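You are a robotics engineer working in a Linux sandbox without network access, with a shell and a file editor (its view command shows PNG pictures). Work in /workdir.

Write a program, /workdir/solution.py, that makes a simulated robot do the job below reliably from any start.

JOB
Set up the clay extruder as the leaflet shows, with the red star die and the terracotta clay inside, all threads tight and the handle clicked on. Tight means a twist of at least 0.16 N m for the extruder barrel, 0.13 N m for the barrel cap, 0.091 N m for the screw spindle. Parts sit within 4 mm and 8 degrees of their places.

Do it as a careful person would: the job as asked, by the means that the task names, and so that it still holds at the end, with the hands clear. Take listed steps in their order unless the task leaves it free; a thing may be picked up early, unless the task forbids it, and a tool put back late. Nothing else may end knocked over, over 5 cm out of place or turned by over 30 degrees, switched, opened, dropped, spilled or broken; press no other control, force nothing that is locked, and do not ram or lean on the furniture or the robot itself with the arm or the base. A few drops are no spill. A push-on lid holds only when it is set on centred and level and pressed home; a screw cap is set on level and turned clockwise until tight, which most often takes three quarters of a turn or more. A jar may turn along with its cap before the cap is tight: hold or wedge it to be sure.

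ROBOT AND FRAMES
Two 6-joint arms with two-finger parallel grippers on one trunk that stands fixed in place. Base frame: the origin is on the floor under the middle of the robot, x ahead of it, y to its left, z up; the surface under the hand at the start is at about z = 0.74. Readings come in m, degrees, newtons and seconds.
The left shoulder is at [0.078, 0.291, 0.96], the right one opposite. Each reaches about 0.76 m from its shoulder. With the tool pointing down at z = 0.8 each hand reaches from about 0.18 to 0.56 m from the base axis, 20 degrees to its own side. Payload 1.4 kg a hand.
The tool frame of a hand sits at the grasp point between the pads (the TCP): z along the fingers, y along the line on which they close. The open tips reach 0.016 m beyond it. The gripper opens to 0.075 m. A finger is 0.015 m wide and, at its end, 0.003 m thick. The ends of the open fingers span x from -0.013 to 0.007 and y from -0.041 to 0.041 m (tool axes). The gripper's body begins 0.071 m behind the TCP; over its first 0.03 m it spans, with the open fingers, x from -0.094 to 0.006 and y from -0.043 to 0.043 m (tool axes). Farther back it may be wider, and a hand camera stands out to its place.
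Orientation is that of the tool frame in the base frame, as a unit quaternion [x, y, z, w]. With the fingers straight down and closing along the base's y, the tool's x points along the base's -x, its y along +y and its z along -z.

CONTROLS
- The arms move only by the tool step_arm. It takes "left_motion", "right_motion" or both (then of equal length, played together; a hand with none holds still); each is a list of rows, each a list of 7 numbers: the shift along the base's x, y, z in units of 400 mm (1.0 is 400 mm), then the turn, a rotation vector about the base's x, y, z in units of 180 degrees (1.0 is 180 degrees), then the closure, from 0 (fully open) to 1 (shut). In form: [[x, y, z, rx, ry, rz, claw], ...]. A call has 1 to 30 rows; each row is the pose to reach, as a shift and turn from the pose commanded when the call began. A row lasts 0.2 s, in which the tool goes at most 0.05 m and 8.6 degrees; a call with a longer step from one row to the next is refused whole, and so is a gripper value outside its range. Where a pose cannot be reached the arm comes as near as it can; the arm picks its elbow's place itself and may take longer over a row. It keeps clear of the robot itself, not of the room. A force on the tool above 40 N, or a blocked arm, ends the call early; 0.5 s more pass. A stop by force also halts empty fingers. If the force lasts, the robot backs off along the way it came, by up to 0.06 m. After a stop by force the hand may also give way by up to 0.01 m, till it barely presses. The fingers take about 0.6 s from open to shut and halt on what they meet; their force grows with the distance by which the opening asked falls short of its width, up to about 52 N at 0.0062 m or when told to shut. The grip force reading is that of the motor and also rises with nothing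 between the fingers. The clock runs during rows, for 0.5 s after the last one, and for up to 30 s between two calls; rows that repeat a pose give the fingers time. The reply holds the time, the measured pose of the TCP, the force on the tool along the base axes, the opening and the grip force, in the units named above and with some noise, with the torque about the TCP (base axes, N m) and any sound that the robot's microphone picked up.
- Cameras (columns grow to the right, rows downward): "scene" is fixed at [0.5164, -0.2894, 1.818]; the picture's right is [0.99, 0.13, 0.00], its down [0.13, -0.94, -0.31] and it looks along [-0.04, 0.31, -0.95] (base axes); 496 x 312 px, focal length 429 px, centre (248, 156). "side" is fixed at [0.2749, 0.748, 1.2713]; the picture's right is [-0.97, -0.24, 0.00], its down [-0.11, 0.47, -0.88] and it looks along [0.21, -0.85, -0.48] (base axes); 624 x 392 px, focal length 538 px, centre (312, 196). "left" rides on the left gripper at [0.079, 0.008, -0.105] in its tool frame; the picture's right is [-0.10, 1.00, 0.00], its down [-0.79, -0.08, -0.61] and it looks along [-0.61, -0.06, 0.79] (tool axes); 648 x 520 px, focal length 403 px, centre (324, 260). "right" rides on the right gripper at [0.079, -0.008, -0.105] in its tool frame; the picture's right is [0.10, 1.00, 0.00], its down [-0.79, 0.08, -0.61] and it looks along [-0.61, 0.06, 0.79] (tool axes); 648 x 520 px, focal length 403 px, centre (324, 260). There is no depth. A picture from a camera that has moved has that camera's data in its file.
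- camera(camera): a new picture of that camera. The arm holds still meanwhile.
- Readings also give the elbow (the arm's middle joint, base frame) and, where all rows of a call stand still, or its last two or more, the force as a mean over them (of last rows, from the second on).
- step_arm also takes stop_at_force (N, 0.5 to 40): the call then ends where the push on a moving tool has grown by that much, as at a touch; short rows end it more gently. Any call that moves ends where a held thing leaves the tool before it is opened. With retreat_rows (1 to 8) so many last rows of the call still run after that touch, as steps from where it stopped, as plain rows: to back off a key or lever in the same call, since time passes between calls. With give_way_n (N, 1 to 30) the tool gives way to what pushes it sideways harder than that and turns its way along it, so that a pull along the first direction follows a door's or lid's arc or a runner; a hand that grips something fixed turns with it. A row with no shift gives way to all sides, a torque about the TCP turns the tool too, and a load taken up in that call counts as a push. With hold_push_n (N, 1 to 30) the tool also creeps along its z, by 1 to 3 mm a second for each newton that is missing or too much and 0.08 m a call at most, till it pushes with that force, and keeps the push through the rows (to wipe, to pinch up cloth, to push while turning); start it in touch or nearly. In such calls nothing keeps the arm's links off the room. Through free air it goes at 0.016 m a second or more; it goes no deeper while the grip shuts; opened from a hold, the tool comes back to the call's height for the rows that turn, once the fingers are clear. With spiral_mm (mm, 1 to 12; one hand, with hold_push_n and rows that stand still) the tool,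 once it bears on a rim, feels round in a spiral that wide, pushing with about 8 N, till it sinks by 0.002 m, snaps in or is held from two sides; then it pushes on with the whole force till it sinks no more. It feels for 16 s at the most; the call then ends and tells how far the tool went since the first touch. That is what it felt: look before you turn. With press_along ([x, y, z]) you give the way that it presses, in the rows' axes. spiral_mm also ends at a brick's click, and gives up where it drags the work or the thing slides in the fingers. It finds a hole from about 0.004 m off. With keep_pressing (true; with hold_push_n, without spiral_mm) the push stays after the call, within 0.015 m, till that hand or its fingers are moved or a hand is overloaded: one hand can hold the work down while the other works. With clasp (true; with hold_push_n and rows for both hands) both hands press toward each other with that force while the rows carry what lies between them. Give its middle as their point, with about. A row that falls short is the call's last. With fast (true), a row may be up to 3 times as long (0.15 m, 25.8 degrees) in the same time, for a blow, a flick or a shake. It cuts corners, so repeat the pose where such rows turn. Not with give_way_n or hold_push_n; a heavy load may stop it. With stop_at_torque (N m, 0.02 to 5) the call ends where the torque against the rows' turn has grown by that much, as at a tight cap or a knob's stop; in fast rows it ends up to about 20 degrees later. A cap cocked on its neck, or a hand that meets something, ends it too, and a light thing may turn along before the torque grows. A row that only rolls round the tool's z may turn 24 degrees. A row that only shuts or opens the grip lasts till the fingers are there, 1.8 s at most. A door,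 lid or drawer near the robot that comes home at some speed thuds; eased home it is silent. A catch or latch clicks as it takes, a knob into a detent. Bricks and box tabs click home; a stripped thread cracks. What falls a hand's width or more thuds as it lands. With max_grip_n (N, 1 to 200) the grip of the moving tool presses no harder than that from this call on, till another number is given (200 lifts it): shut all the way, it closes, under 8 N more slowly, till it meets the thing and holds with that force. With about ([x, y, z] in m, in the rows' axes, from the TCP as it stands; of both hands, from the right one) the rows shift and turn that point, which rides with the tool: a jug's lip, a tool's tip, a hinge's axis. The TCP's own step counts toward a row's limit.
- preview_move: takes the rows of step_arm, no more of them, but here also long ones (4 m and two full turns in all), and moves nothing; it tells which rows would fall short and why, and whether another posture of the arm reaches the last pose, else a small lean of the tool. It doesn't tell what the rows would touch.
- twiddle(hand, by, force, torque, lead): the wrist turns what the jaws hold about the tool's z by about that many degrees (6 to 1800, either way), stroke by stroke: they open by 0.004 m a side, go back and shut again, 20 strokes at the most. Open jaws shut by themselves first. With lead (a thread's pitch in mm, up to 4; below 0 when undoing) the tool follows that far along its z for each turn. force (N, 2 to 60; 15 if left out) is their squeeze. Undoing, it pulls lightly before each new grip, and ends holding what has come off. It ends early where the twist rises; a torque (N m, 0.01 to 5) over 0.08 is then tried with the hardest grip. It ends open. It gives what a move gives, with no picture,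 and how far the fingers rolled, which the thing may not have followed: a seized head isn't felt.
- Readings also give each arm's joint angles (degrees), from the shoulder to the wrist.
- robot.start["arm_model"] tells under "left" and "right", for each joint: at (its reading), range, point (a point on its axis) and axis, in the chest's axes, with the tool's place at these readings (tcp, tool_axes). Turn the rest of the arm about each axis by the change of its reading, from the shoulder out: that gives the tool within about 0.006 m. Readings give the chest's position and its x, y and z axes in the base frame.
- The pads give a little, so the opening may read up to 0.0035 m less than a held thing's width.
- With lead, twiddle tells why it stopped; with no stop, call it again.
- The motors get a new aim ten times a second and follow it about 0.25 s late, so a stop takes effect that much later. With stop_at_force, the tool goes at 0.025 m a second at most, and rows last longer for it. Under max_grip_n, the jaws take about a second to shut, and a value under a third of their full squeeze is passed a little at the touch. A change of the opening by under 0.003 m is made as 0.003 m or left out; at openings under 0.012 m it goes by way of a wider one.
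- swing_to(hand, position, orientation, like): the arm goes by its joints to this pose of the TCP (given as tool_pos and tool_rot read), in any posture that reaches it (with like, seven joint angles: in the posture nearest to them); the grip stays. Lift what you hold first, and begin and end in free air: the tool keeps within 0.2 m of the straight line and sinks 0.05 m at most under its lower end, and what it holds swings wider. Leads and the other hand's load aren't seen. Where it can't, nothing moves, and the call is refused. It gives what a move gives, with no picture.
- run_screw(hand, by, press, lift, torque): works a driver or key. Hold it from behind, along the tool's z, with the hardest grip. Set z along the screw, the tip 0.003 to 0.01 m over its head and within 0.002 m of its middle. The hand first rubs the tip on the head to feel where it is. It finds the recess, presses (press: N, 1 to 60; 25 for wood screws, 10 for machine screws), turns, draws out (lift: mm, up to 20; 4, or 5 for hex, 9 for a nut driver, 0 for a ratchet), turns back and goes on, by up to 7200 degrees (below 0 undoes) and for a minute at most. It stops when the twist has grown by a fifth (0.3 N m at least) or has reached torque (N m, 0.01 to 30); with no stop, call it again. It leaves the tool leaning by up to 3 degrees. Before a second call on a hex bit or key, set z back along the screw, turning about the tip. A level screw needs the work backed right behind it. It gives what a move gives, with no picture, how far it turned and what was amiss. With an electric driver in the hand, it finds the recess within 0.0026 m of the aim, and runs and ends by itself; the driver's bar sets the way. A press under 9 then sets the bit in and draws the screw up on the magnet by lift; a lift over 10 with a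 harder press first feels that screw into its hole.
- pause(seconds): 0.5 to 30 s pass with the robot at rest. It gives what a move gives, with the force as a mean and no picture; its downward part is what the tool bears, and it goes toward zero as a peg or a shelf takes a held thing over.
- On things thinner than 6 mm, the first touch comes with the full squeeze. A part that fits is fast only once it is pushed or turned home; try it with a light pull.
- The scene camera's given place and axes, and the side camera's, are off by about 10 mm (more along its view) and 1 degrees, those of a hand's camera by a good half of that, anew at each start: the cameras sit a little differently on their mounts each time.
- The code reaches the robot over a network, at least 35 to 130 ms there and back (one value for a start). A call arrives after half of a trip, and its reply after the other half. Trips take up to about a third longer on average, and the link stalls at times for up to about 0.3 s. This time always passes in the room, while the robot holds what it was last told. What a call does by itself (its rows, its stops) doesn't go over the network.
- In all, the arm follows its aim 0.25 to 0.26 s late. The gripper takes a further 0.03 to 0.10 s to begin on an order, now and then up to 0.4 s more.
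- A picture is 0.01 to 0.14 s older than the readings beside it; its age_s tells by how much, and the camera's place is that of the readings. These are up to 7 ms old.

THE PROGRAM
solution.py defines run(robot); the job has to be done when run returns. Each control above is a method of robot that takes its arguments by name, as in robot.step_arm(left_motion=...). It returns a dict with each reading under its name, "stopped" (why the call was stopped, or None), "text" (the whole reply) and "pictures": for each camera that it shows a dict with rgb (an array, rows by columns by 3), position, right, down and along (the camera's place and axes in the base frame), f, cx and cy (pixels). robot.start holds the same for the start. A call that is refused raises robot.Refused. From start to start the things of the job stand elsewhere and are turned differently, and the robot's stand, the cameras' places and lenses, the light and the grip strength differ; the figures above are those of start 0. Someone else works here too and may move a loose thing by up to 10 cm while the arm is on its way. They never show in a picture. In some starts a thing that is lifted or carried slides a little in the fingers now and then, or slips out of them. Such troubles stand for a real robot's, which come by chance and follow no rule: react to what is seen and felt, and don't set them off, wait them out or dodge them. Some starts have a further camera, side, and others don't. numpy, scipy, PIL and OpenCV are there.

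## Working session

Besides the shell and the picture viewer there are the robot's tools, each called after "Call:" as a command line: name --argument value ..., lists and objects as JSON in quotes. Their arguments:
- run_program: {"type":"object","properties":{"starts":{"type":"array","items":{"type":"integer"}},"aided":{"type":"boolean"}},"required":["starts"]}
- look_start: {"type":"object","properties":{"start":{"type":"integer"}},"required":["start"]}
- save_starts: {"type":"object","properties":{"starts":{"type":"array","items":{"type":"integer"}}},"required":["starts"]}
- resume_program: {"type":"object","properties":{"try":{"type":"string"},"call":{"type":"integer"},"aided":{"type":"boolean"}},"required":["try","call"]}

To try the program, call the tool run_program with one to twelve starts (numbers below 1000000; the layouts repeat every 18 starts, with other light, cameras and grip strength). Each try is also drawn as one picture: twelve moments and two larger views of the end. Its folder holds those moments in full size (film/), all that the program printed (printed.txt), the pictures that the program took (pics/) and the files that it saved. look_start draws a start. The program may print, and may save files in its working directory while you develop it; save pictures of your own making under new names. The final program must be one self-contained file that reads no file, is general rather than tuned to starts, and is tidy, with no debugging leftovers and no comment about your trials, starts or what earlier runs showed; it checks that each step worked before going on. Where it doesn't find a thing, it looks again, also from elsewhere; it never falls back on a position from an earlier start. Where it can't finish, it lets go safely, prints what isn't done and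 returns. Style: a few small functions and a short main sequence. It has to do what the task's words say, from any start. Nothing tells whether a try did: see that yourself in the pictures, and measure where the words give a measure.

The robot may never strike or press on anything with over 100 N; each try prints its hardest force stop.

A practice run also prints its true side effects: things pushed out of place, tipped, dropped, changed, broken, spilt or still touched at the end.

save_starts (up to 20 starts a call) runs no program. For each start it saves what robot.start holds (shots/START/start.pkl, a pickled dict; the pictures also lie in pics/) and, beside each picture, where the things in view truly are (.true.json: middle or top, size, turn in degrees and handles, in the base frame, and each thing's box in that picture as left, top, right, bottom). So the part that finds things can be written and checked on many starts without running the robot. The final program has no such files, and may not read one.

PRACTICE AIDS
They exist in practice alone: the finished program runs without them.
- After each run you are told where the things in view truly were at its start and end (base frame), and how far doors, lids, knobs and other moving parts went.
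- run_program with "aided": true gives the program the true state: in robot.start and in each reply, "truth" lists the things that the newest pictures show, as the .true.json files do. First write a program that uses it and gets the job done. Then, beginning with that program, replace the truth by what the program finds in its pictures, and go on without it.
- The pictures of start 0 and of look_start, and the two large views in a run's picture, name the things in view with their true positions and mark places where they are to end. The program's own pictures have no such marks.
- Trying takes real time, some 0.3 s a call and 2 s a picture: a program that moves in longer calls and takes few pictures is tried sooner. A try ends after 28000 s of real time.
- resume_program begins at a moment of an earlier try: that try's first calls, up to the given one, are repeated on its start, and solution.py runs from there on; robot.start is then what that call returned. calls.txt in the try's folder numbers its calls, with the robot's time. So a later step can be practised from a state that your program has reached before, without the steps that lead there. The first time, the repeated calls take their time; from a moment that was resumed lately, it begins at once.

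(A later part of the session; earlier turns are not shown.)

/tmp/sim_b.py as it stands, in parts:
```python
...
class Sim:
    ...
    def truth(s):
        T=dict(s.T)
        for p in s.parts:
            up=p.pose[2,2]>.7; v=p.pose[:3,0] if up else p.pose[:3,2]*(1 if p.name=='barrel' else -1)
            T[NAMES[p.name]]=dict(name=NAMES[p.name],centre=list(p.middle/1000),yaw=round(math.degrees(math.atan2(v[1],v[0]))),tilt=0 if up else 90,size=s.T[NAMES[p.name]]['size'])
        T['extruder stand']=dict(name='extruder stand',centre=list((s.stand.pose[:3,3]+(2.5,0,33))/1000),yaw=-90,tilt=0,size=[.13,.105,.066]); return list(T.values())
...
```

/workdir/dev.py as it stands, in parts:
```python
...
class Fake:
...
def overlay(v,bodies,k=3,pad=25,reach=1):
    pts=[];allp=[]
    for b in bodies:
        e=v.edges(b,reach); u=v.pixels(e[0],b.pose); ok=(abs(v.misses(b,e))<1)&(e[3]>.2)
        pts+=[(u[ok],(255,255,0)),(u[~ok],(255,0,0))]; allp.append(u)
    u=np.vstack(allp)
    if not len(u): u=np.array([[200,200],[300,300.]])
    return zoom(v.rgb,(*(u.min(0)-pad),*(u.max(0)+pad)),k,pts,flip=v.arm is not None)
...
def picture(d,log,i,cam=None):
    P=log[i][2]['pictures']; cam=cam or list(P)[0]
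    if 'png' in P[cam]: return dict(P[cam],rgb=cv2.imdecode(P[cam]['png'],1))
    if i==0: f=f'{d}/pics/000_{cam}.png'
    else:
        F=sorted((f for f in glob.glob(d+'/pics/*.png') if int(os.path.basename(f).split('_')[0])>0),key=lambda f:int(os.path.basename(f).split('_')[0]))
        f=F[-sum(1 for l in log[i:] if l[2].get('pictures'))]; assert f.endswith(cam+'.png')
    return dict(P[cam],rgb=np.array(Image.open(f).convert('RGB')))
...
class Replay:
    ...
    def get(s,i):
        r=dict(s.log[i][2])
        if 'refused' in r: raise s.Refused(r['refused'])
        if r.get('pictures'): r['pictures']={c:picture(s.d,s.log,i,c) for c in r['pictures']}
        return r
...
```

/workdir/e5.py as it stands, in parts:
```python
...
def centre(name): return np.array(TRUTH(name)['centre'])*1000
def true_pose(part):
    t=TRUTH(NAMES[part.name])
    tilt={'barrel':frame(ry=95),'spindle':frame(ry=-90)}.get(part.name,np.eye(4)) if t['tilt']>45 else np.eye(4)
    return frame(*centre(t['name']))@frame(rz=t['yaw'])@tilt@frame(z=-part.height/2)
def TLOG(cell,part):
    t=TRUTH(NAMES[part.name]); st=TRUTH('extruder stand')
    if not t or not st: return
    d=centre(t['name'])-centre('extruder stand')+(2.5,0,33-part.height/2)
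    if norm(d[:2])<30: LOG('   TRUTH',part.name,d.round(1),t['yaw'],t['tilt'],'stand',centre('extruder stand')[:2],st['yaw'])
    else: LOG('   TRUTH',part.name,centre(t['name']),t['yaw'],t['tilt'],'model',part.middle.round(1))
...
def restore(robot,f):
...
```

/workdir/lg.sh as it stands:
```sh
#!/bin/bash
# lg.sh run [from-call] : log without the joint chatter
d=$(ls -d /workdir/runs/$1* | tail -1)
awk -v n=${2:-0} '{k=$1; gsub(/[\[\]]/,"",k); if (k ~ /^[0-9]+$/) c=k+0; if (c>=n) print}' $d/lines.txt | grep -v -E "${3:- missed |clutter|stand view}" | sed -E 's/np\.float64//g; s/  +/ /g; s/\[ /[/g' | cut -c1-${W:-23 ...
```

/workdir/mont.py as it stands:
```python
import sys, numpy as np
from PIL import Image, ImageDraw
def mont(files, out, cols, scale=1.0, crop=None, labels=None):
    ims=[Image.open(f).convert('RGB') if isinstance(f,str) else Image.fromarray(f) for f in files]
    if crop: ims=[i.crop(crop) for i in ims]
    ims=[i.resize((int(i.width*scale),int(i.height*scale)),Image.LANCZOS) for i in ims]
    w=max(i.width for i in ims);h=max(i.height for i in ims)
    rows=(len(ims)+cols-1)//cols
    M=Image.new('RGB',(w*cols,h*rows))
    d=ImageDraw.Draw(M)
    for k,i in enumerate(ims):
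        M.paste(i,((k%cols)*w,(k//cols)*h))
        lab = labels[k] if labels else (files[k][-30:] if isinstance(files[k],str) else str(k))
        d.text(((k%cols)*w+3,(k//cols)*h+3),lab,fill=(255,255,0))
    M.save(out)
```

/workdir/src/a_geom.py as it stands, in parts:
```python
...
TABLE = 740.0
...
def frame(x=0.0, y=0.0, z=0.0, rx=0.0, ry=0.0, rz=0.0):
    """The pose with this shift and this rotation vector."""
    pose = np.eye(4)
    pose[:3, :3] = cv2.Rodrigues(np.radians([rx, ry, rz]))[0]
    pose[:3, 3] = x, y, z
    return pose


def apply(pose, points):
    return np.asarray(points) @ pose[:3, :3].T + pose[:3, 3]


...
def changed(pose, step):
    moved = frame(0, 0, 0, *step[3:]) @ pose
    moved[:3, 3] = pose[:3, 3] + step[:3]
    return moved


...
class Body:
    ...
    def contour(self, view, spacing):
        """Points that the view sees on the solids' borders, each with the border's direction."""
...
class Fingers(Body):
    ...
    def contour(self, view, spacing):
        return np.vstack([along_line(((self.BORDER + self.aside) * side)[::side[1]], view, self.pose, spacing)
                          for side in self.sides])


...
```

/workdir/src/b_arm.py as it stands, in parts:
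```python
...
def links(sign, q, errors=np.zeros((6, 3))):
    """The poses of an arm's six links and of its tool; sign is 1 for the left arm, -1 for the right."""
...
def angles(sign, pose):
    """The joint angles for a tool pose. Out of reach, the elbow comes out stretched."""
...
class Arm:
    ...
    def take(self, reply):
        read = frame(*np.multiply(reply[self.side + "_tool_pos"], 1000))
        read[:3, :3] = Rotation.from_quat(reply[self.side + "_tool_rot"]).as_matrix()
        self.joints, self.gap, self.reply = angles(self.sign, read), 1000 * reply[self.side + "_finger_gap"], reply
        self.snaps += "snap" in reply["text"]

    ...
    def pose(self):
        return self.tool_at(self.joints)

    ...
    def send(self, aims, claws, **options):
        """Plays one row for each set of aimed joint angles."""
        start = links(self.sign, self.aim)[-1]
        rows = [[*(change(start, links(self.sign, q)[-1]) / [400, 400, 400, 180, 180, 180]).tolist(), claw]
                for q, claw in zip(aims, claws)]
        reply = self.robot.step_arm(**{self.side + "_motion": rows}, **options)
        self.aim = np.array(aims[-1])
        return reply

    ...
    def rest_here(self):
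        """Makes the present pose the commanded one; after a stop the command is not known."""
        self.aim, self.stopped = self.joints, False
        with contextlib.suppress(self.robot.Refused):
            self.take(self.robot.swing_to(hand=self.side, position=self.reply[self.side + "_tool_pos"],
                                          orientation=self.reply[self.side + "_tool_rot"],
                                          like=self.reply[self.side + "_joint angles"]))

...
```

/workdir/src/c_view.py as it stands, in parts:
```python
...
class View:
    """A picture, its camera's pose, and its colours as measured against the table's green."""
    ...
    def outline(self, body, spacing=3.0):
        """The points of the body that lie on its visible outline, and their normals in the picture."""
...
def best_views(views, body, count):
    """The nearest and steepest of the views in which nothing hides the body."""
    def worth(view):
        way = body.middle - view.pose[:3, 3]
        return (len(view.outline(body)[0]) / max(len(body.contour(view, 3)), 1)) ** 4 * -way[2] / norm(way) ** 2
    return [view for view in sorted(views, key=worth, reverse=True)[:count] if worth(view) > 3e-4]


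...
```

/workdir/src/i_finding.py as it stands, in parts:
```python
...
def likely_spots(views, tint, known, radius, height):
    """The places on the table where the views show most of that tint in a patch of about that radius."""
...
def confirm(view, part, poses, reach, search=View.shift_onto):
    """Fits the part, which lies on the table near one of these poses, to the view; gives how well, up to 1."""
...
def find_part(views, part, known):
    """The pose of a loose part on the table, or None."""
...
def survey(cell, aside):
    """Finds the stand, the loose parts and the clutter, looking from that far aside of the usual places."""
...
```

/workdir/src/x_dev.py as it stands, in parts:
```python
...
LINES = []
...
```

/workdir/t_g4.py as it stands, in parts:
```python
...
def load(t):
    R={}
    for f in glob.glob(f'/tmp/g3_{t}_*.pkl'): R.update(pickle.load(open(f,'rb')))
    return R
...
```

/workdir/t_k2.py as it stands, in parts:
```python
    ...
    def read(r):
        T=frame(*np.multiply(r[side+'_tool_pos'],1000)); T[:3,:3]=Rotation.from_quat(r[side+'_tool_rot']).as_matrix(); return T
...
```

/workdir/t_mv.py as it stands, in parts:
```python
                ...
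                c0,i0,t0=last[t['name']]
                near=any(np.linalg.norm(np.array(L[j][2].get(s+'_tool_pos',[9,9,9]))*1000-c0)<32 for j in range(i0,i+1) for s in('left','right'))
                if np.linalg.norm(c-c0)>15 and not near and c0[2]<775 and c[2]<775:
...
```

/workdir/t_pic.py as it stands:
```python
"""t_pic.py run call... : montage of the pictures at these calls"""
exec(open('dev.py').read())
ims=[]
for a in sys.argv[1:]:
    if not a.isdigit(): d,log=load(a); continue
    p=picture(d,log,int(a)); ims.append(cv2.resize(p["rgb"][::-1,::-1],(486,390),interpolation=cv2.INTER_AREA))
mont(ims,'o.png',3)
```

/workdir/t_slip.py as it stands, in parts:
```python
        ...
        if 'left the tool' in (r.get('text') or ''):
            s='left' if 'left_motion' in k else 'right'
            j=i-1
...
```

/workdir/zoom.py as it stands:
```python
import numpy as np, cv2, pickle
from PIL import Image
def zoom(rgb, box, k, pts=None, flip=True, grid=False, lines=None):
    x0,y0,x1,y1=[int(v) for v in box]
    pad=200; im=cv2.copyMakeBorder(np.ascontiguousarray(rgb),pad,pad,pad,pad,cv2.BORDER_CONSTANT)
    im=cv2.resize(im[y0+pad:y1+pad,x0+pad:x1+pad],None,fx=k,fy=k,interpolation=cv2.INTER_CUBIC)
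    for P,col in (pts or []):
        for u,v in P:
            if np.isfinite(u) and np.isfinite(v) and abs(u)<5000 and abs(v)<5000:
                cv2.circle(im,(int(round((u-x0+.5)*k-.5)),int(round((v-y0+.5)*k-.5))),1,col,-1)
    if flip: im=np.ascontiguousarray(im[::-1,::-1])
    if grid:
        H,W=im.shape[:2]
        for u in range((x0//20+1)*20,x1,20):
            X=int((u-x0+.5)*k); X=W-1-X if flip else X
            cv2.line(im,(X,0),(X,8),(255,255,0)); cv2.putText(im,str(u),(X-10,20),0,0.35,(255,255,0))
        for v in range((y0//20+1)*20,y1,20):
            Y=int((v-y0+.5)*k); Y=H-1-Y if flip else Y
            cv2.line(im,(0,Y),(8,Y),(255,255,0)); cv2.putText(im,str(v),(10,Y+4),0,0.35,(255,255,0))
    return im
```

View /workdir/o.png

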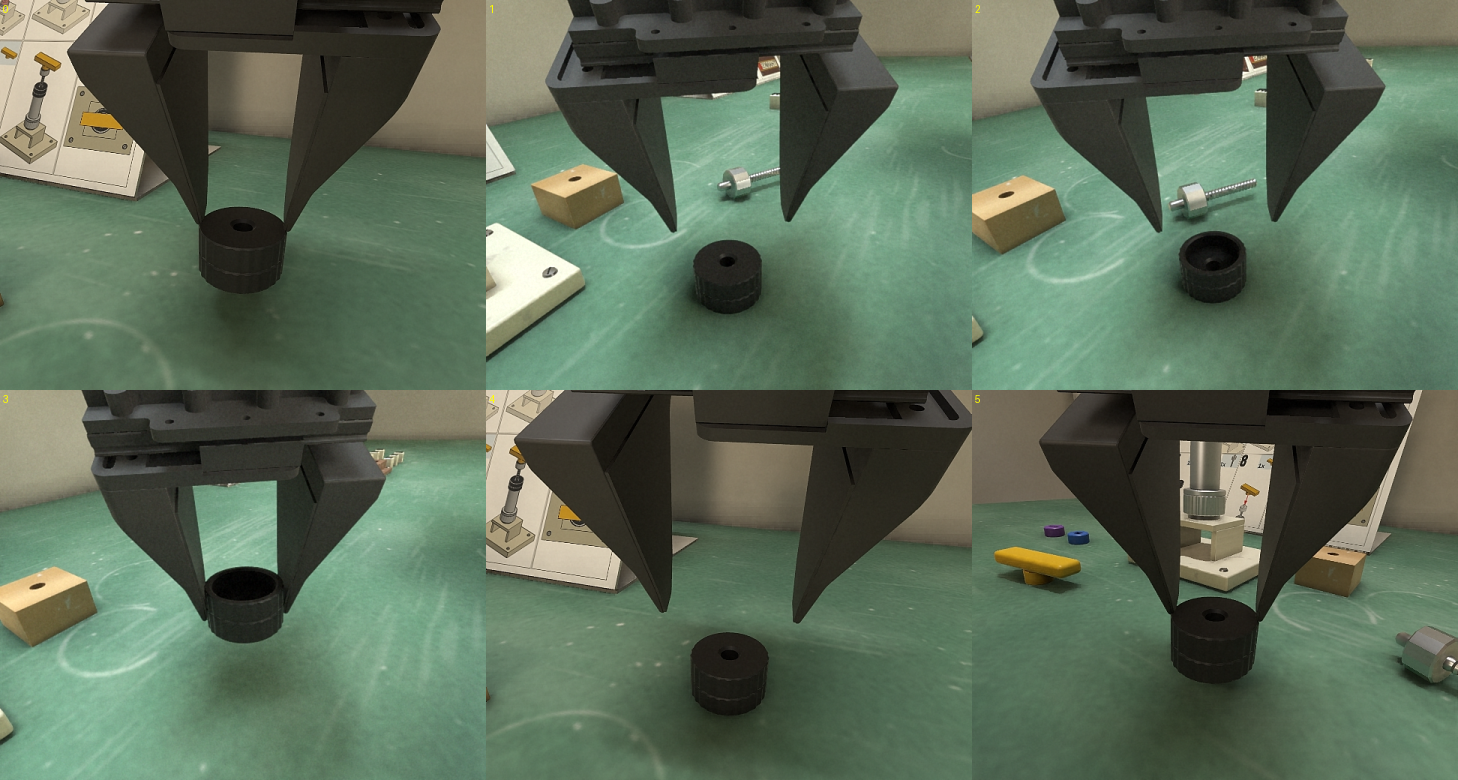

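```bash
cd /workdir; python3 - <<'E'
import pickle
L=pickle.load(open('runs/030_start133/log.pkl','rb'))
print([(i,list(r['pictures'])[0][0]) for i,(n,k,r) in enumerate(L[:155]) if r.get('pictures') and i>60])
E
W=200 ./lg.sh 030_start133 58 ' missed |clutter|stand view|settle' | grep -E "^\[83\] (confirm|find) barrel"; python3 t_pic.py 030_start133 4 10 12 64 70 72
```

```text
[(65, 'l'), (67, 'l'), (69, 'l'), (71, 'l'), (73, 'l'), (75, 'l'), (78, 'r'), (80, 'r'), (82, 'r'), (85, 'l'), (91, 'l'), (94, 'l'), (95, 'r'), (97, 'l'), (98, 'r'), (102, 'l'), (103, 'r'), (108, 'l'), (109, 'r'), (115, 'l'), (117, 'l'), (119, 'l'), (121, 'l'), (123, 'l'), (125, 'l'), (128, 'r'), (130, 'r'), (132, 'r'), (135, 'l'), (137, 'l'), (139, 'l'), (141, 'l'), (143, 'l'), (145, 'l'), (148, 'r'), (150, 'r'), (152, 'r')]
[83] confirm barrel 0.44 0.5 [306. 196. 759.]
[83] confirm barrel 0.34 0.16 [461. -147. 759.]
[83] confirm barrel 0.27 0.28 [451. -134. 758.]
[83] confirm barrel 0.28 0.32 [447. -141. 758.]
[83] confirm barrel 0.26 0.44 [709. 144. 759.]
[83] confirm barrel 0.13 0.3 [629. 171. 758.]
[83] confirm barrel 0.35 0.41 [708. 146. 759.]
[83] confirm barrel 0.07 0.15 [557. -252. 759.]
[83] confirm barrel 0.09 0.07 [513. -266. 759.]
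[83] confirm barrel 0.09 0.23 [513. -291. 759.]
[83] confirm barrel 0.29 0.27 [772. 199. 760.]
[83] confirm barrel 0.66 0.82 [764. 185. 759.]
[83] confirm barrel 0.24 0.2 [687. 152. 760.]
[83] find barrel [(0.37, 753, 139), (0.36, 262, 178), (0.29, 751, 126), (0.25, 493, -128), (0.11, 509, -338)]Traceback (most recent call last):
  File "/workdir/t_pic.py", line 6, in <module>
    p=picture(d,log,int(a)); ims.append(cv2.resize(p["rgb"][::-1,::-1],(486,390),interpolation=cv2.INTER_AREA))
  File "<string>", line 24, in picture
IndexError: list index out of range
```

```bash
cd /workdir; python3 t_pic.py 030_start133 4 10 12 65 71 73
```

```text
(no output)
```

View /workdir/o.png

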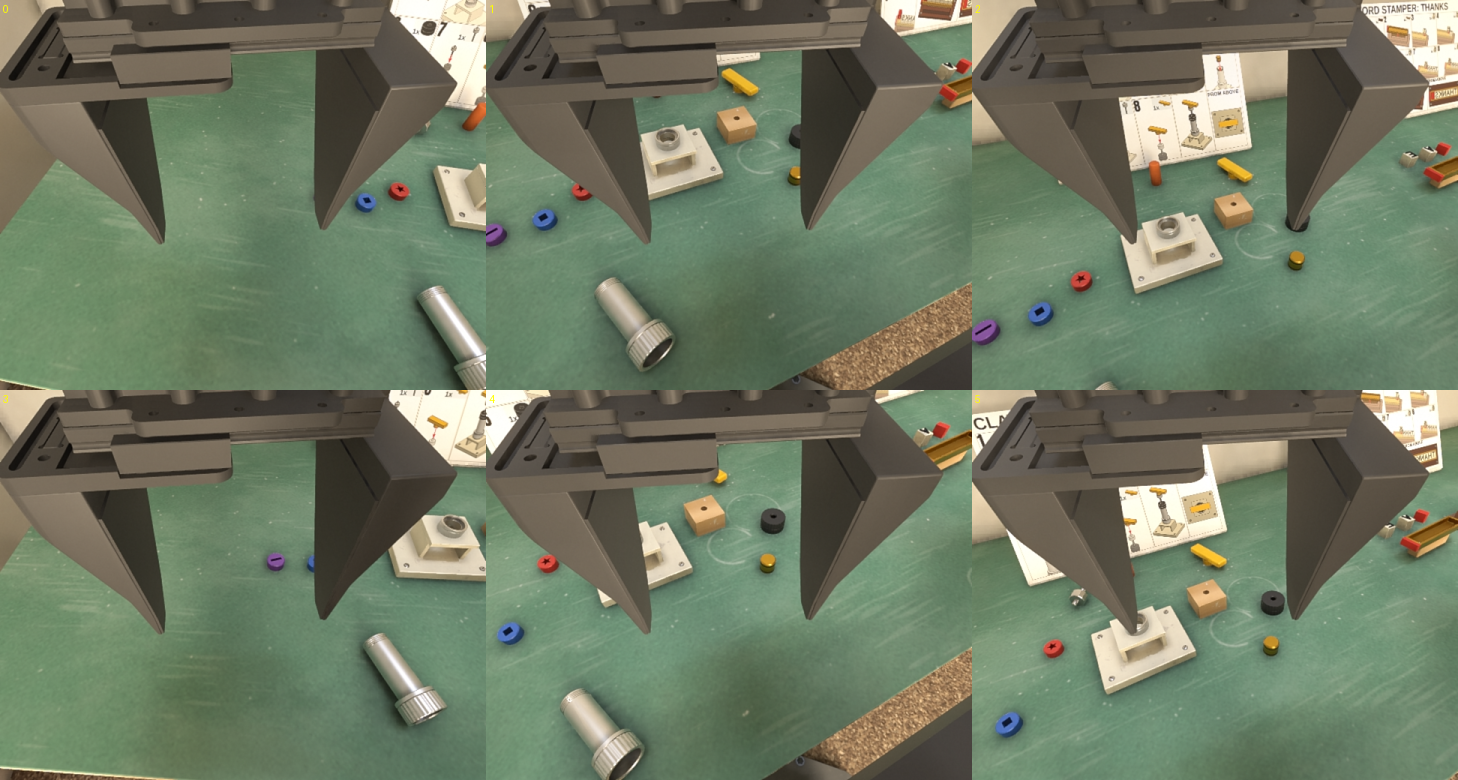

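```bash
cd /workdir; cat dev.py; cat t_s6.py; cat two.sh; cat collect.py; cat /tmp/collect.out
```

```text
"""dev loader: execs the source modules into this namespace"""
import glob,pickle,sys,os
for _f in sorted(glob.glob('/workdir/src/[a-w]_*.py')): exec(compile(open(_f).read(),_f,'exec'))
from zoom import zoom
from mont import mont
np.set_printoptions(precision=2,suppress=True,linewidth=200)
class Fake:
    def __init__(s,start): s.start=start
def start(n): return pickle.load(open(f'/workdir/shots/{n}/start.pkl','rb'))
def overlay(v,bodies,k=3,pad=25,reach=1):
    pts=[];allp=[]
    for b in bodies:
        e=v.edges(b,reach); u=v.pixels(e[0],b.pose); ok=(abs(v.misses(b,e))<1)&(e[3]>.2)
        pts+=[(u[ok],(255,255,0)),(u[~ok],(255,0,0))]; allp.append(u)
    u=np.vstack(allp)
    if not len(u): u=np.array([[200,200],[300,300.]])
    return zoom(v.rgb,(*(u.min(0)-pad),*(u.max(0)+pad)),k,pts,flip=v.arm is not None)
exec(compile(open('/workdir/src/x_dev.py').read(),'x_dev','exec')); LOUD=True
from PIL import Image
def rundir(n): return sorted(glob.glob(f'/workdir/runs/{n}*'))[-1] if not os.path.isdir(str(n)) else n
def load(n):
    d=rundir(n); return d,pickle.load(open(d+'/log.pkl','rb'))
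def picture(d,log,i,cam=None):
    P=log[i][2]['pictures']; cam=cam or list(P)[0]
    if 'png' in P[cam]: return dict(P[cam],rgb=cv2.imdecode(P[cam]['png'],1))
    if i==0: f=f'{d}/pics/000_{cam}.png'
    else:
        F=sorted((f for f in glob.glob(d+'/pics/*.png') if int(os.path.basename(f).split('_')[0])>0),key=lambda f:int(os.path.basename(f).split('_')[0]))
        f=F[-sum(1 for l in log[i:] if l[2].get('pictures'))]; assert f.endswith(cam+'.png')
    return dict(P[cam],rgb=np.array(Image.open(f).convert('RGB')))
class Done(BaseException): pass
class Replay:
    replay=True
    class Refused(Exception): pass
    def __init__(s,n,until=10**9):
        s.d,s.log=load(n); s.i=0; s.until=until; s.start=s.get(0)
    def get(s,i):
        r=dict(s.log[i][2])
        if 'refused' in r: raise s.Refused(r['refused'])
        if r.get('pictures'): r['pictures']={c:picture(s.d,s.log,i,c) for c in r['pictures']}
        return r
    def __getattr__(s,name):
        def call(**k):
            s.i+=1
            if s.i>=len(s.log) or s.i>s.until: raise Done('end')
            if s.log[s.i][0]!=name: raise Done(f'diverged at {s.i}: {name} vs {s.log[s.i][0]}')
            return s.get(s.i)
        return call
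import dev,time
from dev import *
dev.LOUD=False
exec(open('e5.py').read().split('def TLOG')[0])
def survey_of(n):
    global TRUTH
    S=pickle.load(open(f'v/survey{n}.pkl','rb')); cell=Cell(Fake(start(0))); TRUTH=S['truth'].get
    for a in (cell.left,cell.right): a.__dict__.update(S['arms'][a.side])
    cell.tower.pose=S['stand']; views=[View(p,getattr(cell,s)) for s,p in S['pics']]
    return cell,views,S['stand']@inv(S['true_stand']),S
if __name__=='__main__':
  for n in map(int,sys.argv[1:]):
    cell,views,F,S=survey_of(n); known=[cell.tower]; out=[]; t0=time.time()
    for v in views: v.screens=v.screens+[cell.tower]
    for p in sorted(cell.parts,key=lambda p:-len(p.points)):
        dev.LINES.clear(); p.pose=find_part(views,p,known); tp=F@true_pose(p); ms=eval(dev.LINES[-1].split(p.name)[1])
        if p.pose is None: out.append(f'{p.name[:3]} NONE {ms[:2]} true {tp[:2,3].round()}'); continue
        known.append(p); e=p.middle-apply(tp,(0,0,p.height/2))
        k=0 if not p.round else 2; ang=math.degrees(math.acos(min(1,abs(p.pose[:3,k]@tp[:3,k]) if k==0 else p.pose[:3,k]@tp[:3,k])))
        out.append(f"{p.name[:3]} {ms[0][0]}/{ms[1][0] if len(ms)>1 else 0} {norm(e):.0f}"+(f" a{ang:.0f}" if ang>1 else '')+('!!!' if norm(e)>14 or ang>20 else ''))
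    print(n,' | '.join(out),round(time.time()-t0),'s',flush=True)
#!/bin/bash
# two.sh script : runs on the 18 layouts in two processes
python3 $1 0 1 2 3 4 5 6 7 8 > /tmp/o1 2>&1 &  python3 $1 9 10 11 12 13 14 15 16 17 > /tmp/o2 2>&1; wait; cat /tmp/o1 /tmp/o2
"""replays a run with its own solution.py and records the state at each vision step: python3 collect.py run..."""
import sys,pickle,copy,os,glob,numpy as np
import dev
for run_ in sys.argv[1:]:
    d=dev.rundir(run_); G={'__name__':'sol'}; exec(compile(open(d+'/solution.py').read(),'solution.py','exec'),G); cases=[]; cells=[]
    ci=G['Cell'].__init__
    def init(s,r,ci=ci): ci(s,r); cells.append(s)
    G['Cell'].__init__=init
    def snap(kind,part,**k):
        c=cells[0]
        cases.append(copy.deepcopy(dict(kind=kind,n=G['REC'].n,name=part.name,arms=[{a:v for a,v in x.__dict__.items() if a not in('robot','reply')} for x in (c.left,c.right)],
            parts=[(p.pose,p.held,p.state,p.origin,p.holder and p.holder.side) for p in c.parts],tower=c.tower.pose,truth=G['REC'].truth,**k)))
    def wrap(name,f):
        g=G[name]
        def h(*a,**k): f(*a,**k); return g(*a,**k)
        G[name]=h
    wrap('find_below',lambda arm,part:snap('below',part,side=arm.side))
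    wrap('find_in_hand',lambda part,view:snap('hand',part,side=part.holder.side,joints=view.joints))
    wrap('gauge',lambda cell,part:snap('gauge',part))
    wrap('measure',lambda cell,part,*a:snap('measure',part,height=a[0] if a else part.level,yaw=part.yaw))
    try: G['run'](dev.Replay(d))
    except dev.Done as e: print(e)
    pickle.dump(cases,open(d+'/cases.pkl','wb')); print(run_,len(cases),G['REC'].n,flush=True)
Setback: stopped in row 6 (left hand): the held thing left the tool; the commanded pose is now the measured one
Setback: the cap does not go in
Setback: the left arm fell short
Setback: the cap does not go in
Setback: the cap does not go in
Setback: the cap does not go in
Setback: the cap does not go in
Setback: the cap does not go in
Not built in: cap, spindle, handle
030_start126 113 815
```

```bash
cd /workdir; cat > t_sv.py <<'E'
"""t_sv.py glob k/n : finds the parts again in the surveys of earlier runs"""
import dev,time,re
from dev import *
dev.LOUD=False
exec(open('e5.py').read(),dev.__dict__); from dev import *
class R: truth={}; n=0
dev.REC=R
def survey_case(f):
    d,log=load(os.path.dirname(f)); R.truth={}; cell=restore(Fake(log[0][2]),f); n=int(re.search(r'survey(\d+)',f)[1])
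    pics=[(i,list(r['pictures'])[0]) for i,(_,k,r) in enumerate(log[:n+1]) if i and r.get('pictures')]
    pics=[p for p in pics if p[1]=='left'][:6]+[p for p in pics if p[1]=='right'][:3] if n<62 else pics[-9:]
    views=[]
    for i,s in pics:
        a=getattr(cell,s); a.gap=75; views.append(View(picture(d,log,i),a)); views[-1].screens.append(cell.tower)
    st=R.truth['extruder stand']; F=cell.tower.pose@inv(frame(*centre('extruder stand'),rz=st['yaw']+90)@frame(-2.5,0,-33))
    return cell,views,F
if __name__=='__main__':
  k,m=map(int,sys.argv[2].split('/'))
  for f in sorted(glob.glob(f'runs/{sys.argv[1]}*/ck_survey*.pkl'))[k::m]:
    if sum(1 for g in glob.glob(os.path.dirname(f)+'/ck_survey*') if int(re.search(r'survey(\d+)',g)[1])<int(re.search(r'survey(\d+)',f)[1]))>3: continue
    cell,views,F=survey_case(f); known=[cell.tower]; out=[]; t0=time.time()
    for p in sorted(cell.parts,key=lambda p:-len(p.points)):
        if p.state=='built': known.append(p); continue
        dev.LINES.clear(); p.pose=find_part(views,p,known); tp=F@true_pose(p); ms=eval(dev.LINES[-1].split(p.name)[1])
        if p.pose is None: out.append(f'{p.name[:3]} NONE {ms[:1]} true {tp[:3,3].round()}'); continue
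        known.append(p); e=p.middle-apply(tp,(0,0,p.height/2))
        out.append(f"{p.name[:3]} {ms[0][0]}/{ms[1][0] if len(ms)>1 else 0} {norm(e):.0f}"+('!!!' if norm(e)>16 else ''))
    print(f[5:-4].replace('/ck_survey',' '),' | '.join(out),round(time.time()-t0),'s',flush=True)
E
cat > t_sv2.py <<'E'
from t_sv import *
dev.LOUD=True
cell,views,F=survey_case(glob.glob(f'runs/*{sys.argv[1]}*/ck_survey{sys.argv[2]}.pkl')[-1]); p=[p for p in cell.parts if p.name==sys.argv[3]][0]
tp=F@true_pose(p); print('true',apply(tp,(0,0,p.height/2)))
print(likely_spots(views,p.tint,[cell.tower],max(p.radius,p.height/4),p.rests[0][2,3]-TABLE+8))
find_part(views,p,[cell.tower]); ims=[]
p.pose=tp
for v in views:
    print(len(v.outline(p)[0]),len(p.contour(v,3)), v in best_views(views,p,3))
for v in best_views(views,p,3):
    confirm(v,p,[tp],15); ims.append(overlay(v,[p])); p.pose=tp
mont(ims,'o.png',3)
E
OMP_NUM_THREADS=1 python3 t_sv2.py 133 83 barrel
```

```text
true [317.73 194.77 759.  ]
[[ 272.  188.]
 [ 484. -128.]
 [ 660.  152.]
 [ 520. -292.]
 [ 728.  224.]]
[0] confirm barrel 0.44 0.5 [306. 196. 759.]
[0] confirm barrel 0.34 0.16 [ 461. -147.  759.]
[0] confirm barrel 0.27 0.28 [ 451. -134.  758.]
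[0] confirm barrel 0.28 0.32 [ 447. -141.  758.]
[0] confirm barrel 0.26 0.44 [709. 144. 759.]
[0] confirm barrel 0.13 0.3 [629. 171. 758.]
[0] confirm barrel 0.35 0.43 [708. 146. 759.]
[0] confirm barrel 0.07 0.22 [ 557. -253.  759.]
[0] confirm barrel 0.09 0.07 [ 513. -266.  759.]
[0] confirm barrel 0.09 0.23 [ 513. -291.  759.]
[0] confirm barrel 0.29 0.27 [772. 199. 760.]
[0] confirm barrel 0.66 0.82 [764. 185. 759.]
[0] confirm barrel 0.23 0.23 [687. 152. 760.]
[0] find barrel [(0.38, 753, 139), (0.36, 262, 178), (0.29, 751, 126), (0.25, 493, -128), (0.12, 509, -338)]
131 131 True
61 164 False
0 257 False
127 136 True
0 170 False
0 293 False
16 107 False
0 121 False
0 164 False
[0] confirm barrel 0.62 0.88 [314. 199. 758.]
[0] confirm barrel 0.72 0.97 [316. 195. 760.]
```

```bash
cd /workdir; cat > t_x1.py <<'E'
exec(open('dev.py').read())
import re
ims=[]
for run in ('030_start131','030_start136','030_start142'):
    d,log=load(run); T=open(d+'/lines.txt').read()
    for name in ('die','piston','clay'):
        i=int(re.search(r'\[(\d+)\] CHECKPOINT '+name+'_held',T)[1])
        while not log[i][2].get('pictures'): i-=1
        p=picture(d,log,i)['rgb'][::-1,::-1]
        ims.append(cv2.resize(p[230:410,234:414],None,fx=2.4,fy=2.4,interpolation=cv2.INTER_CUBIC))
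mont(ims,'o.png',3)
E
python3 t_x1.py; ls v | head -50; ls pics | head
```

```text
a.png
b.png
c.png
rows.npy
survey0.pkl
survey1.pkl
survey10.pkl
survey11.pkl
survey12.pkl
survey13.pkl
survey14.pkl
survey15.pkl
survey16.pkl
survey17.pkl
survey2.pkl
survey3.pkl
survey4.pkl
survey5.pkl
survey6.pkl
survey7.pkl
survey8.pkl
survey9.pkl
```

View /workdir/o.png

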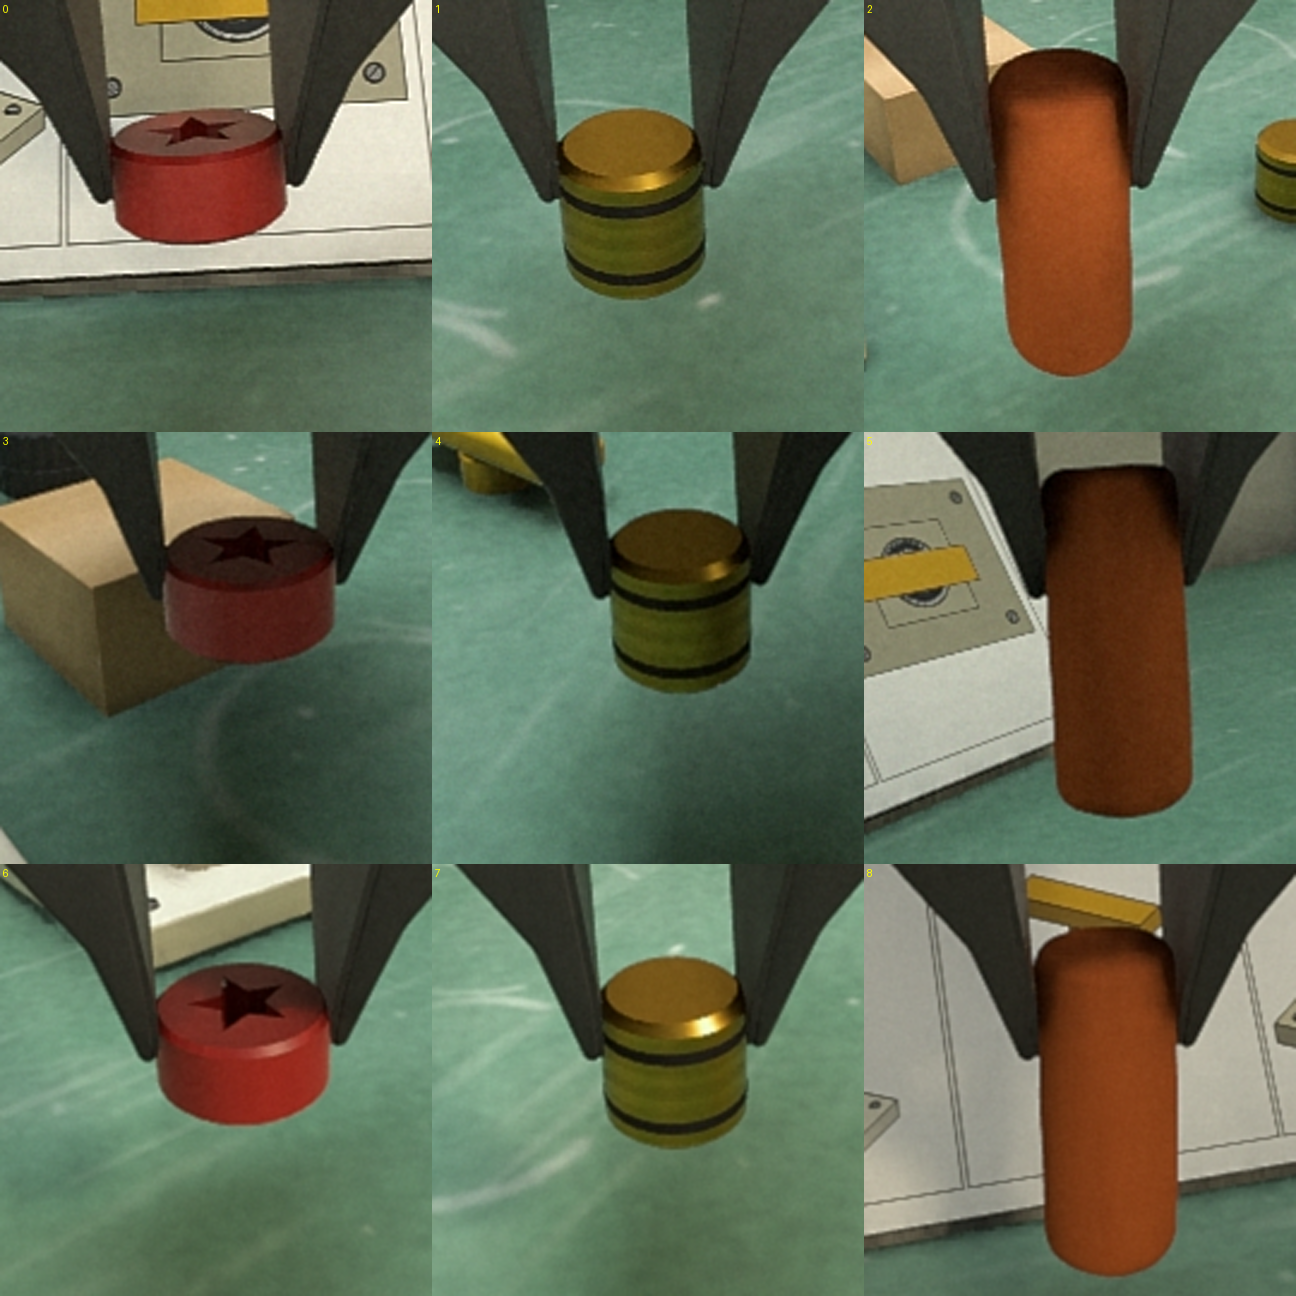

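```bash
cd /workdir; W=260 ./lg.sh 030_start132 408 'clutter|stand view|confirm' | head -32; W=260 ./lg.sh 030_start126 378 'clutter|stand view|confirm' | head -14; cat t_b.py; tail -3 /tmp/collect.out
```

```text
[408] right missed [0.22 0.29 0.08 0.66 0.39 0.33] run [9. -9. -1.6 9. 9. 9. ]
[408] fit tower [4.29, 4.29, 4.11, 3.36, 4.25] [0.4 0.8 -0.7]
[408] both [0.76 1. 0.74 0.91 0.89] part [-3.4 1.7 175.5 1.2 -1.6] tower [509.9 95.6 738.9]
[408] TRUTH spindle [-2.5 1. 175.5] -172.0 2 stand [513. 100.] -90.0
[409] left missed [0. 0.11 0.42 -2.08 -0.04 -0.37] run [-0.3 1.5 0.5 -3.4 -0.3 0.7]
[411] post 31 [508. -65. 979.]
[412] right missed [0.15 0.11 -0.55 0.27 -0.23 -0.19] run [-9. 9. 1.5 -9. -9. -9. ]
[414] right missed [0.04 0.44 -0.24 0.49 0.06 0.15] run [9. -9. -2.1 9. 9. 9. ]
[414] fit tower [5.17, 5.11] [-0.2 -1.1 0.8]
[414] both [0.82 0.92 0.73 0.93 0.91 0.87] part [-1.3 1.7 167.6 1.1 -0.5] tower [509.7 94.5 739.7]
[414] TRUTH spindle [-1.5 1. 167.5] -172.0 1 stand [513. 100.] -90.0
[414] settle [1.59 -2.02 0.73 -0.5 -0.82 -0.02] 2.84
[415] left missed [-0. 0.04 -0.09 -1. 0.08 -0.33] run [0. 0. 0. -1. 0. 0.6]
[415] settle [1.54 -0.4 0.75 -0.06 -0.74 0. ] 1.91
[416] left missed [-0.02 -0.21 0.07 -0.56 -0.11 -0.17] run [0. 0.3 0. -1.5 0. -0.6]
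[416] settle [0.44 -0.29 0.87 -0.11 -0.58 -0.02] 1.18
[417] left missed [0.03 0.02 -0.03 -0.4 0.03 0.1 ] run [0. 0. 0. -0.5 0. 0. ]
[417] settle [0.29 -0.52 0.74 -0.12 -0.54 -0.02] 1.1
[417] settled [0. 0.2 167.5 0.5 0.3 10.1]
[418] left missed [-0.17 0.1 0.06 -0.07 -0.15 -0.29] run [0. 1.2 0. 0. 0. 0. ]
[418] sunk [-1.2 -0.6 159.2 1.3 -0.2 10.1] [-5.8, 4.8, 4.2]
[419] left missed [0.03 0.04 -0.02 -0.41 0.11 -0.16] run [-0. 0.7 0.7 -3.3 -0. -1.1]
[419] landed [-0.4 0.1 159.1 0.3 -0.1 9.9] [0.6, -1.2, 4.3]
[421] fit tower [2.95, 2.95, 2.82, 2.68, 2.5] [1.1 0. -0.3]
[421] both [0.69 0.88 0.51 0.89] part [-0.5 -0.7 160.1 0.4 0.7] tower [510.8 94.5 739.3]
[421] TRUTH spindle [-0.5 0. 160.5] -173.0 0 stand [513. 100.] -90.0
[422] left missed [0.26 -0.16 -0.28 0.58 0.65 -0.22] run [-9. 7.8 -9. 5.5 -9. -2.4]
[422] first [-1.8 0.9 159. 0. 0.1 -60.4] [-8.9, 1.2, 3.3] [-0.25, -0.08, 0.06]
[423] left missed [-0.02 0.02 0.11 0.15 0.22 -0.04] run [0. 0. 0. 0. 0. 0.]
[424] left missed [0.07 0.86 0.51 -0.39 0.07 0.3 ] run [-4.6 -6.9 4. 4.2 -4.6 -0.1]
[425] left missed [2.9 2.2 -3.59 6.45 8.96 4.37] run [9. 9. -9. 9. 9. 9.]
[425] left STOPPED ['left hand out of reach, approached as far as the arm can: row 21 (row 21: the arm would meet the other arm; short by 0.012 m and 7.0 degrees)']
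[378] left missed [-0.04 0.76 -0.48 0.36 -0.01 0.07] run [0. 1.7 0. 0. 0. 0. ]
[378] sunk [-0.5 0.5 150.4 0.4 -0.5 4.3] [-5.3, 2.6, 2.6]
[379] left missed [0.01 0.04 0.74 -0.67 -0.09 0.16] run [-0. -0.6 1.7 -1.5 -0. 0.7]
[379] landed [0.3 0.4 151.7 -0.1 -0.1 4.9] [10.5, -6.3, 3.8]
[381] fit tower [3.71] [0.9 0.5 -0. ]
[381] both [1. 1. 0.81 0.91] part [-0.4 -0.3 151.9 -0.1 -0. ] tower [512. 43.2 740. ]
[381] TRUTH cap [-0.5 0. 152. ] 115.0 180 stand [513. 50.] -90.0
[381] SETBACK the cap does not go in
[382] left missed [0.05 0.2 0.6 -0.4 -0.05 -0.25] run [0. 1.6 -9. 8.1 0. 0. ]
[384] left missed [4.94 2.95 -2.13 -2.94 -0.02 0.78] run [9. 9. -9. -9. 2.5 9. ]
[384] left STOPPED []
[384] SETBACK the left arm fell short
[385] right missed [0.23 -0.4 -0.21 0.09 0.07 0.36] run [-9. -9. 9. 3.2 9. 9. ]
[386] left missed [0.08 0.02 0.06 -0.07 0.03 0.07] run [0. 0. 0. 0. 0. 0.]
"""find_below on the recorded cases"""
exec(open('dev.py').read())
import time
exec(open('e5.py').read())
class R: truth={}; n=0
REC=R(); LOUD=False
def cases(kind,runs='027'):
    for d in sorted(glob.glob(f'runs/{runs}*')):
        if not os.path.exists(d+'/cases.pkl'): continue
        log=pickle.load(open(d+'/log.pkl','rb'))
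        for c in pickle.load(open(d+'/cases.pkl','rb')):
            if c['kind']==kind:
                REC.truth={}; cell=restore(Fake(None),c); yield d,log,c,cell,[p for p in cell.parts if p.name==c['name']][0]
if __name__=='__main__':
  for d,log,c,cell,p in cases('below'):
    if p.name not in sys.argv[1:]: continue
    a=getattr(cell,c['side']); pic=picture(d,log,c['n']+1); a.look=lambda:View(pic,a); p0=p.pose; LINES.clear(); t0=time.time()
    try: find_below(a,p); ok='ok '
    except Setback: ok='BAD'
    print(d[-3:],c['n'],c['side'][0],ok,[l.split(p.name)[1].strip() for l in LINES if 'TRUTH' not in l],change(p0,p.pose)[[0,1,2,5]].round(1),f'{time.time()-t0:.1f}s')
Setback: the cap is not where it was
The extruder is set up.
030_start130 63 598
```

```bash
cd /workdir; cat > t_ms.py <<'E'
exec(open('dev.py').read())
import re
R=[]
for d in sorted(glob.glob('runs/030_*')):
    L=pickle.load(open(d+'/log.pkl','rb')); M={}
    for l in open(d+'/lines.txt'):
        m=re.match(r'\[(\d+)\] (left|right) missed \[(.*?)\] run \[(.*?)\]',l)
        if m: M[int(m[1])]=np.array(m[4].split(),float)
    def rd(r,s):
        p=frame(*np.multiply(r[s+'_tool_pos'],1000)); p[:3,:3]=Rotation.from_quat(r[s+'_tool_rot']).as_matrix(); return p
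    cmd={s:rd(L[0][2],s) for s in('left','right')}
    for i,(n,k,r) in enumerate(L):
        if n=='swing_to' or r.get('stopped') or 'out of reach' in r.get('text',''): break
        if n!='step_arm': continue
        s='left' if 'left_motion' in k else 'right'; sg=1 if s=='left' else -1
        rows=np.array(k[s+'_motion'])[:,:6]*[400,400,400,180,180,180]
        P=[changed(cmd[s],x) for x in rows[-3:]]; cmd[s]=P[-1]
        if len(P)<3 or i not in M or abs(rows[-1]-rows[-2]).max()<1e-6 or abs(rows[-2]-rows[-3]).max()>1e-6: continue
        q=angles(sg,rd(r,s)); lead=angles(sg,P[-2])-q; K=links(sg,q)
        hand=apply(K[5],(60,0,0)); rad=lambda p:np.hypot(p[0]-60,p[1]-300*sg)
        R.append((int(d[-3:])*2+(sg>0),rad(hand),rad(hand)-rad(K[2][:3,3]),rad(hand)-rad(K[3][:3,3]),*lead,*M[i]))
R=np.array(R)
for j in (0,1,2,3):
  for sg in (1,-1):
    S=R[R[:,10+j]*sg>2.5]; x=S[:,max(j,1)]; y=S[:,4+j]
    ids=np.unique(S[:,0]); A=np.c_[x-x.mean(),S[:,:1]==ids]; c=np.linalg.lstsq(A,y,rcond=None)[0]; res=y-A@c
    c0=np.linalg.lstsq(A[:,1:],y,rcond=None)[0]
    print(j,sg,len(S),'mean x',x.mean().round(),'sd',x.std().round(),'lead',y.mean().round(2),'slope/100mm',(c[0]*100).round(2),'res',res.std().round(2),'without',(y-A[:,1:]@c0).std().round(2),'between',c[1:].std().round(2))
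E
OMP_NUM_THREADS=1 python3 t_ms.py
```

```text
0 1 706 mean x 420.0 sd 71.0 lead 0.34 slope/100mm 0.01 res 0.18 without 0.18 between 0.15
0 -1 415 mean x 360.0 sd 93.0 lead -0.34 slope/100mm 0.06 res 0.17 without 0.18 between 0.08
1 1 926 mean x 427.0 sd 76.0 lead 1.2 slope/100mm 0.21 res 0.33 without 0.36 between 0.11
1 -1 712 mean x 361.0 sd 85.0 lead -1.14 slope/100mm -0.34 res 0.35 without 0.45 between 0.12
2 1 484 mean x 278.0 sd 39.0 lead 0.79 slope/100mm 0.05 res 0.36 without 0.36 between 0.16
2 -1 885 mean x 292.0 sd 30.0 lead -1.32 slope/100mm -0.4 res 0.46 without 0.47 between 0.24
3 1 961 mean x 45.0 sd 34.0 lead 1.17 slope/100mm 0.33 res 0.34 without 0.36 between 0.21
3 -1 764 mean x 53.0 sd 34.0 lead -1.2 slope/100mm -0.56 res 0.38 without 0.42 between 0.21
```

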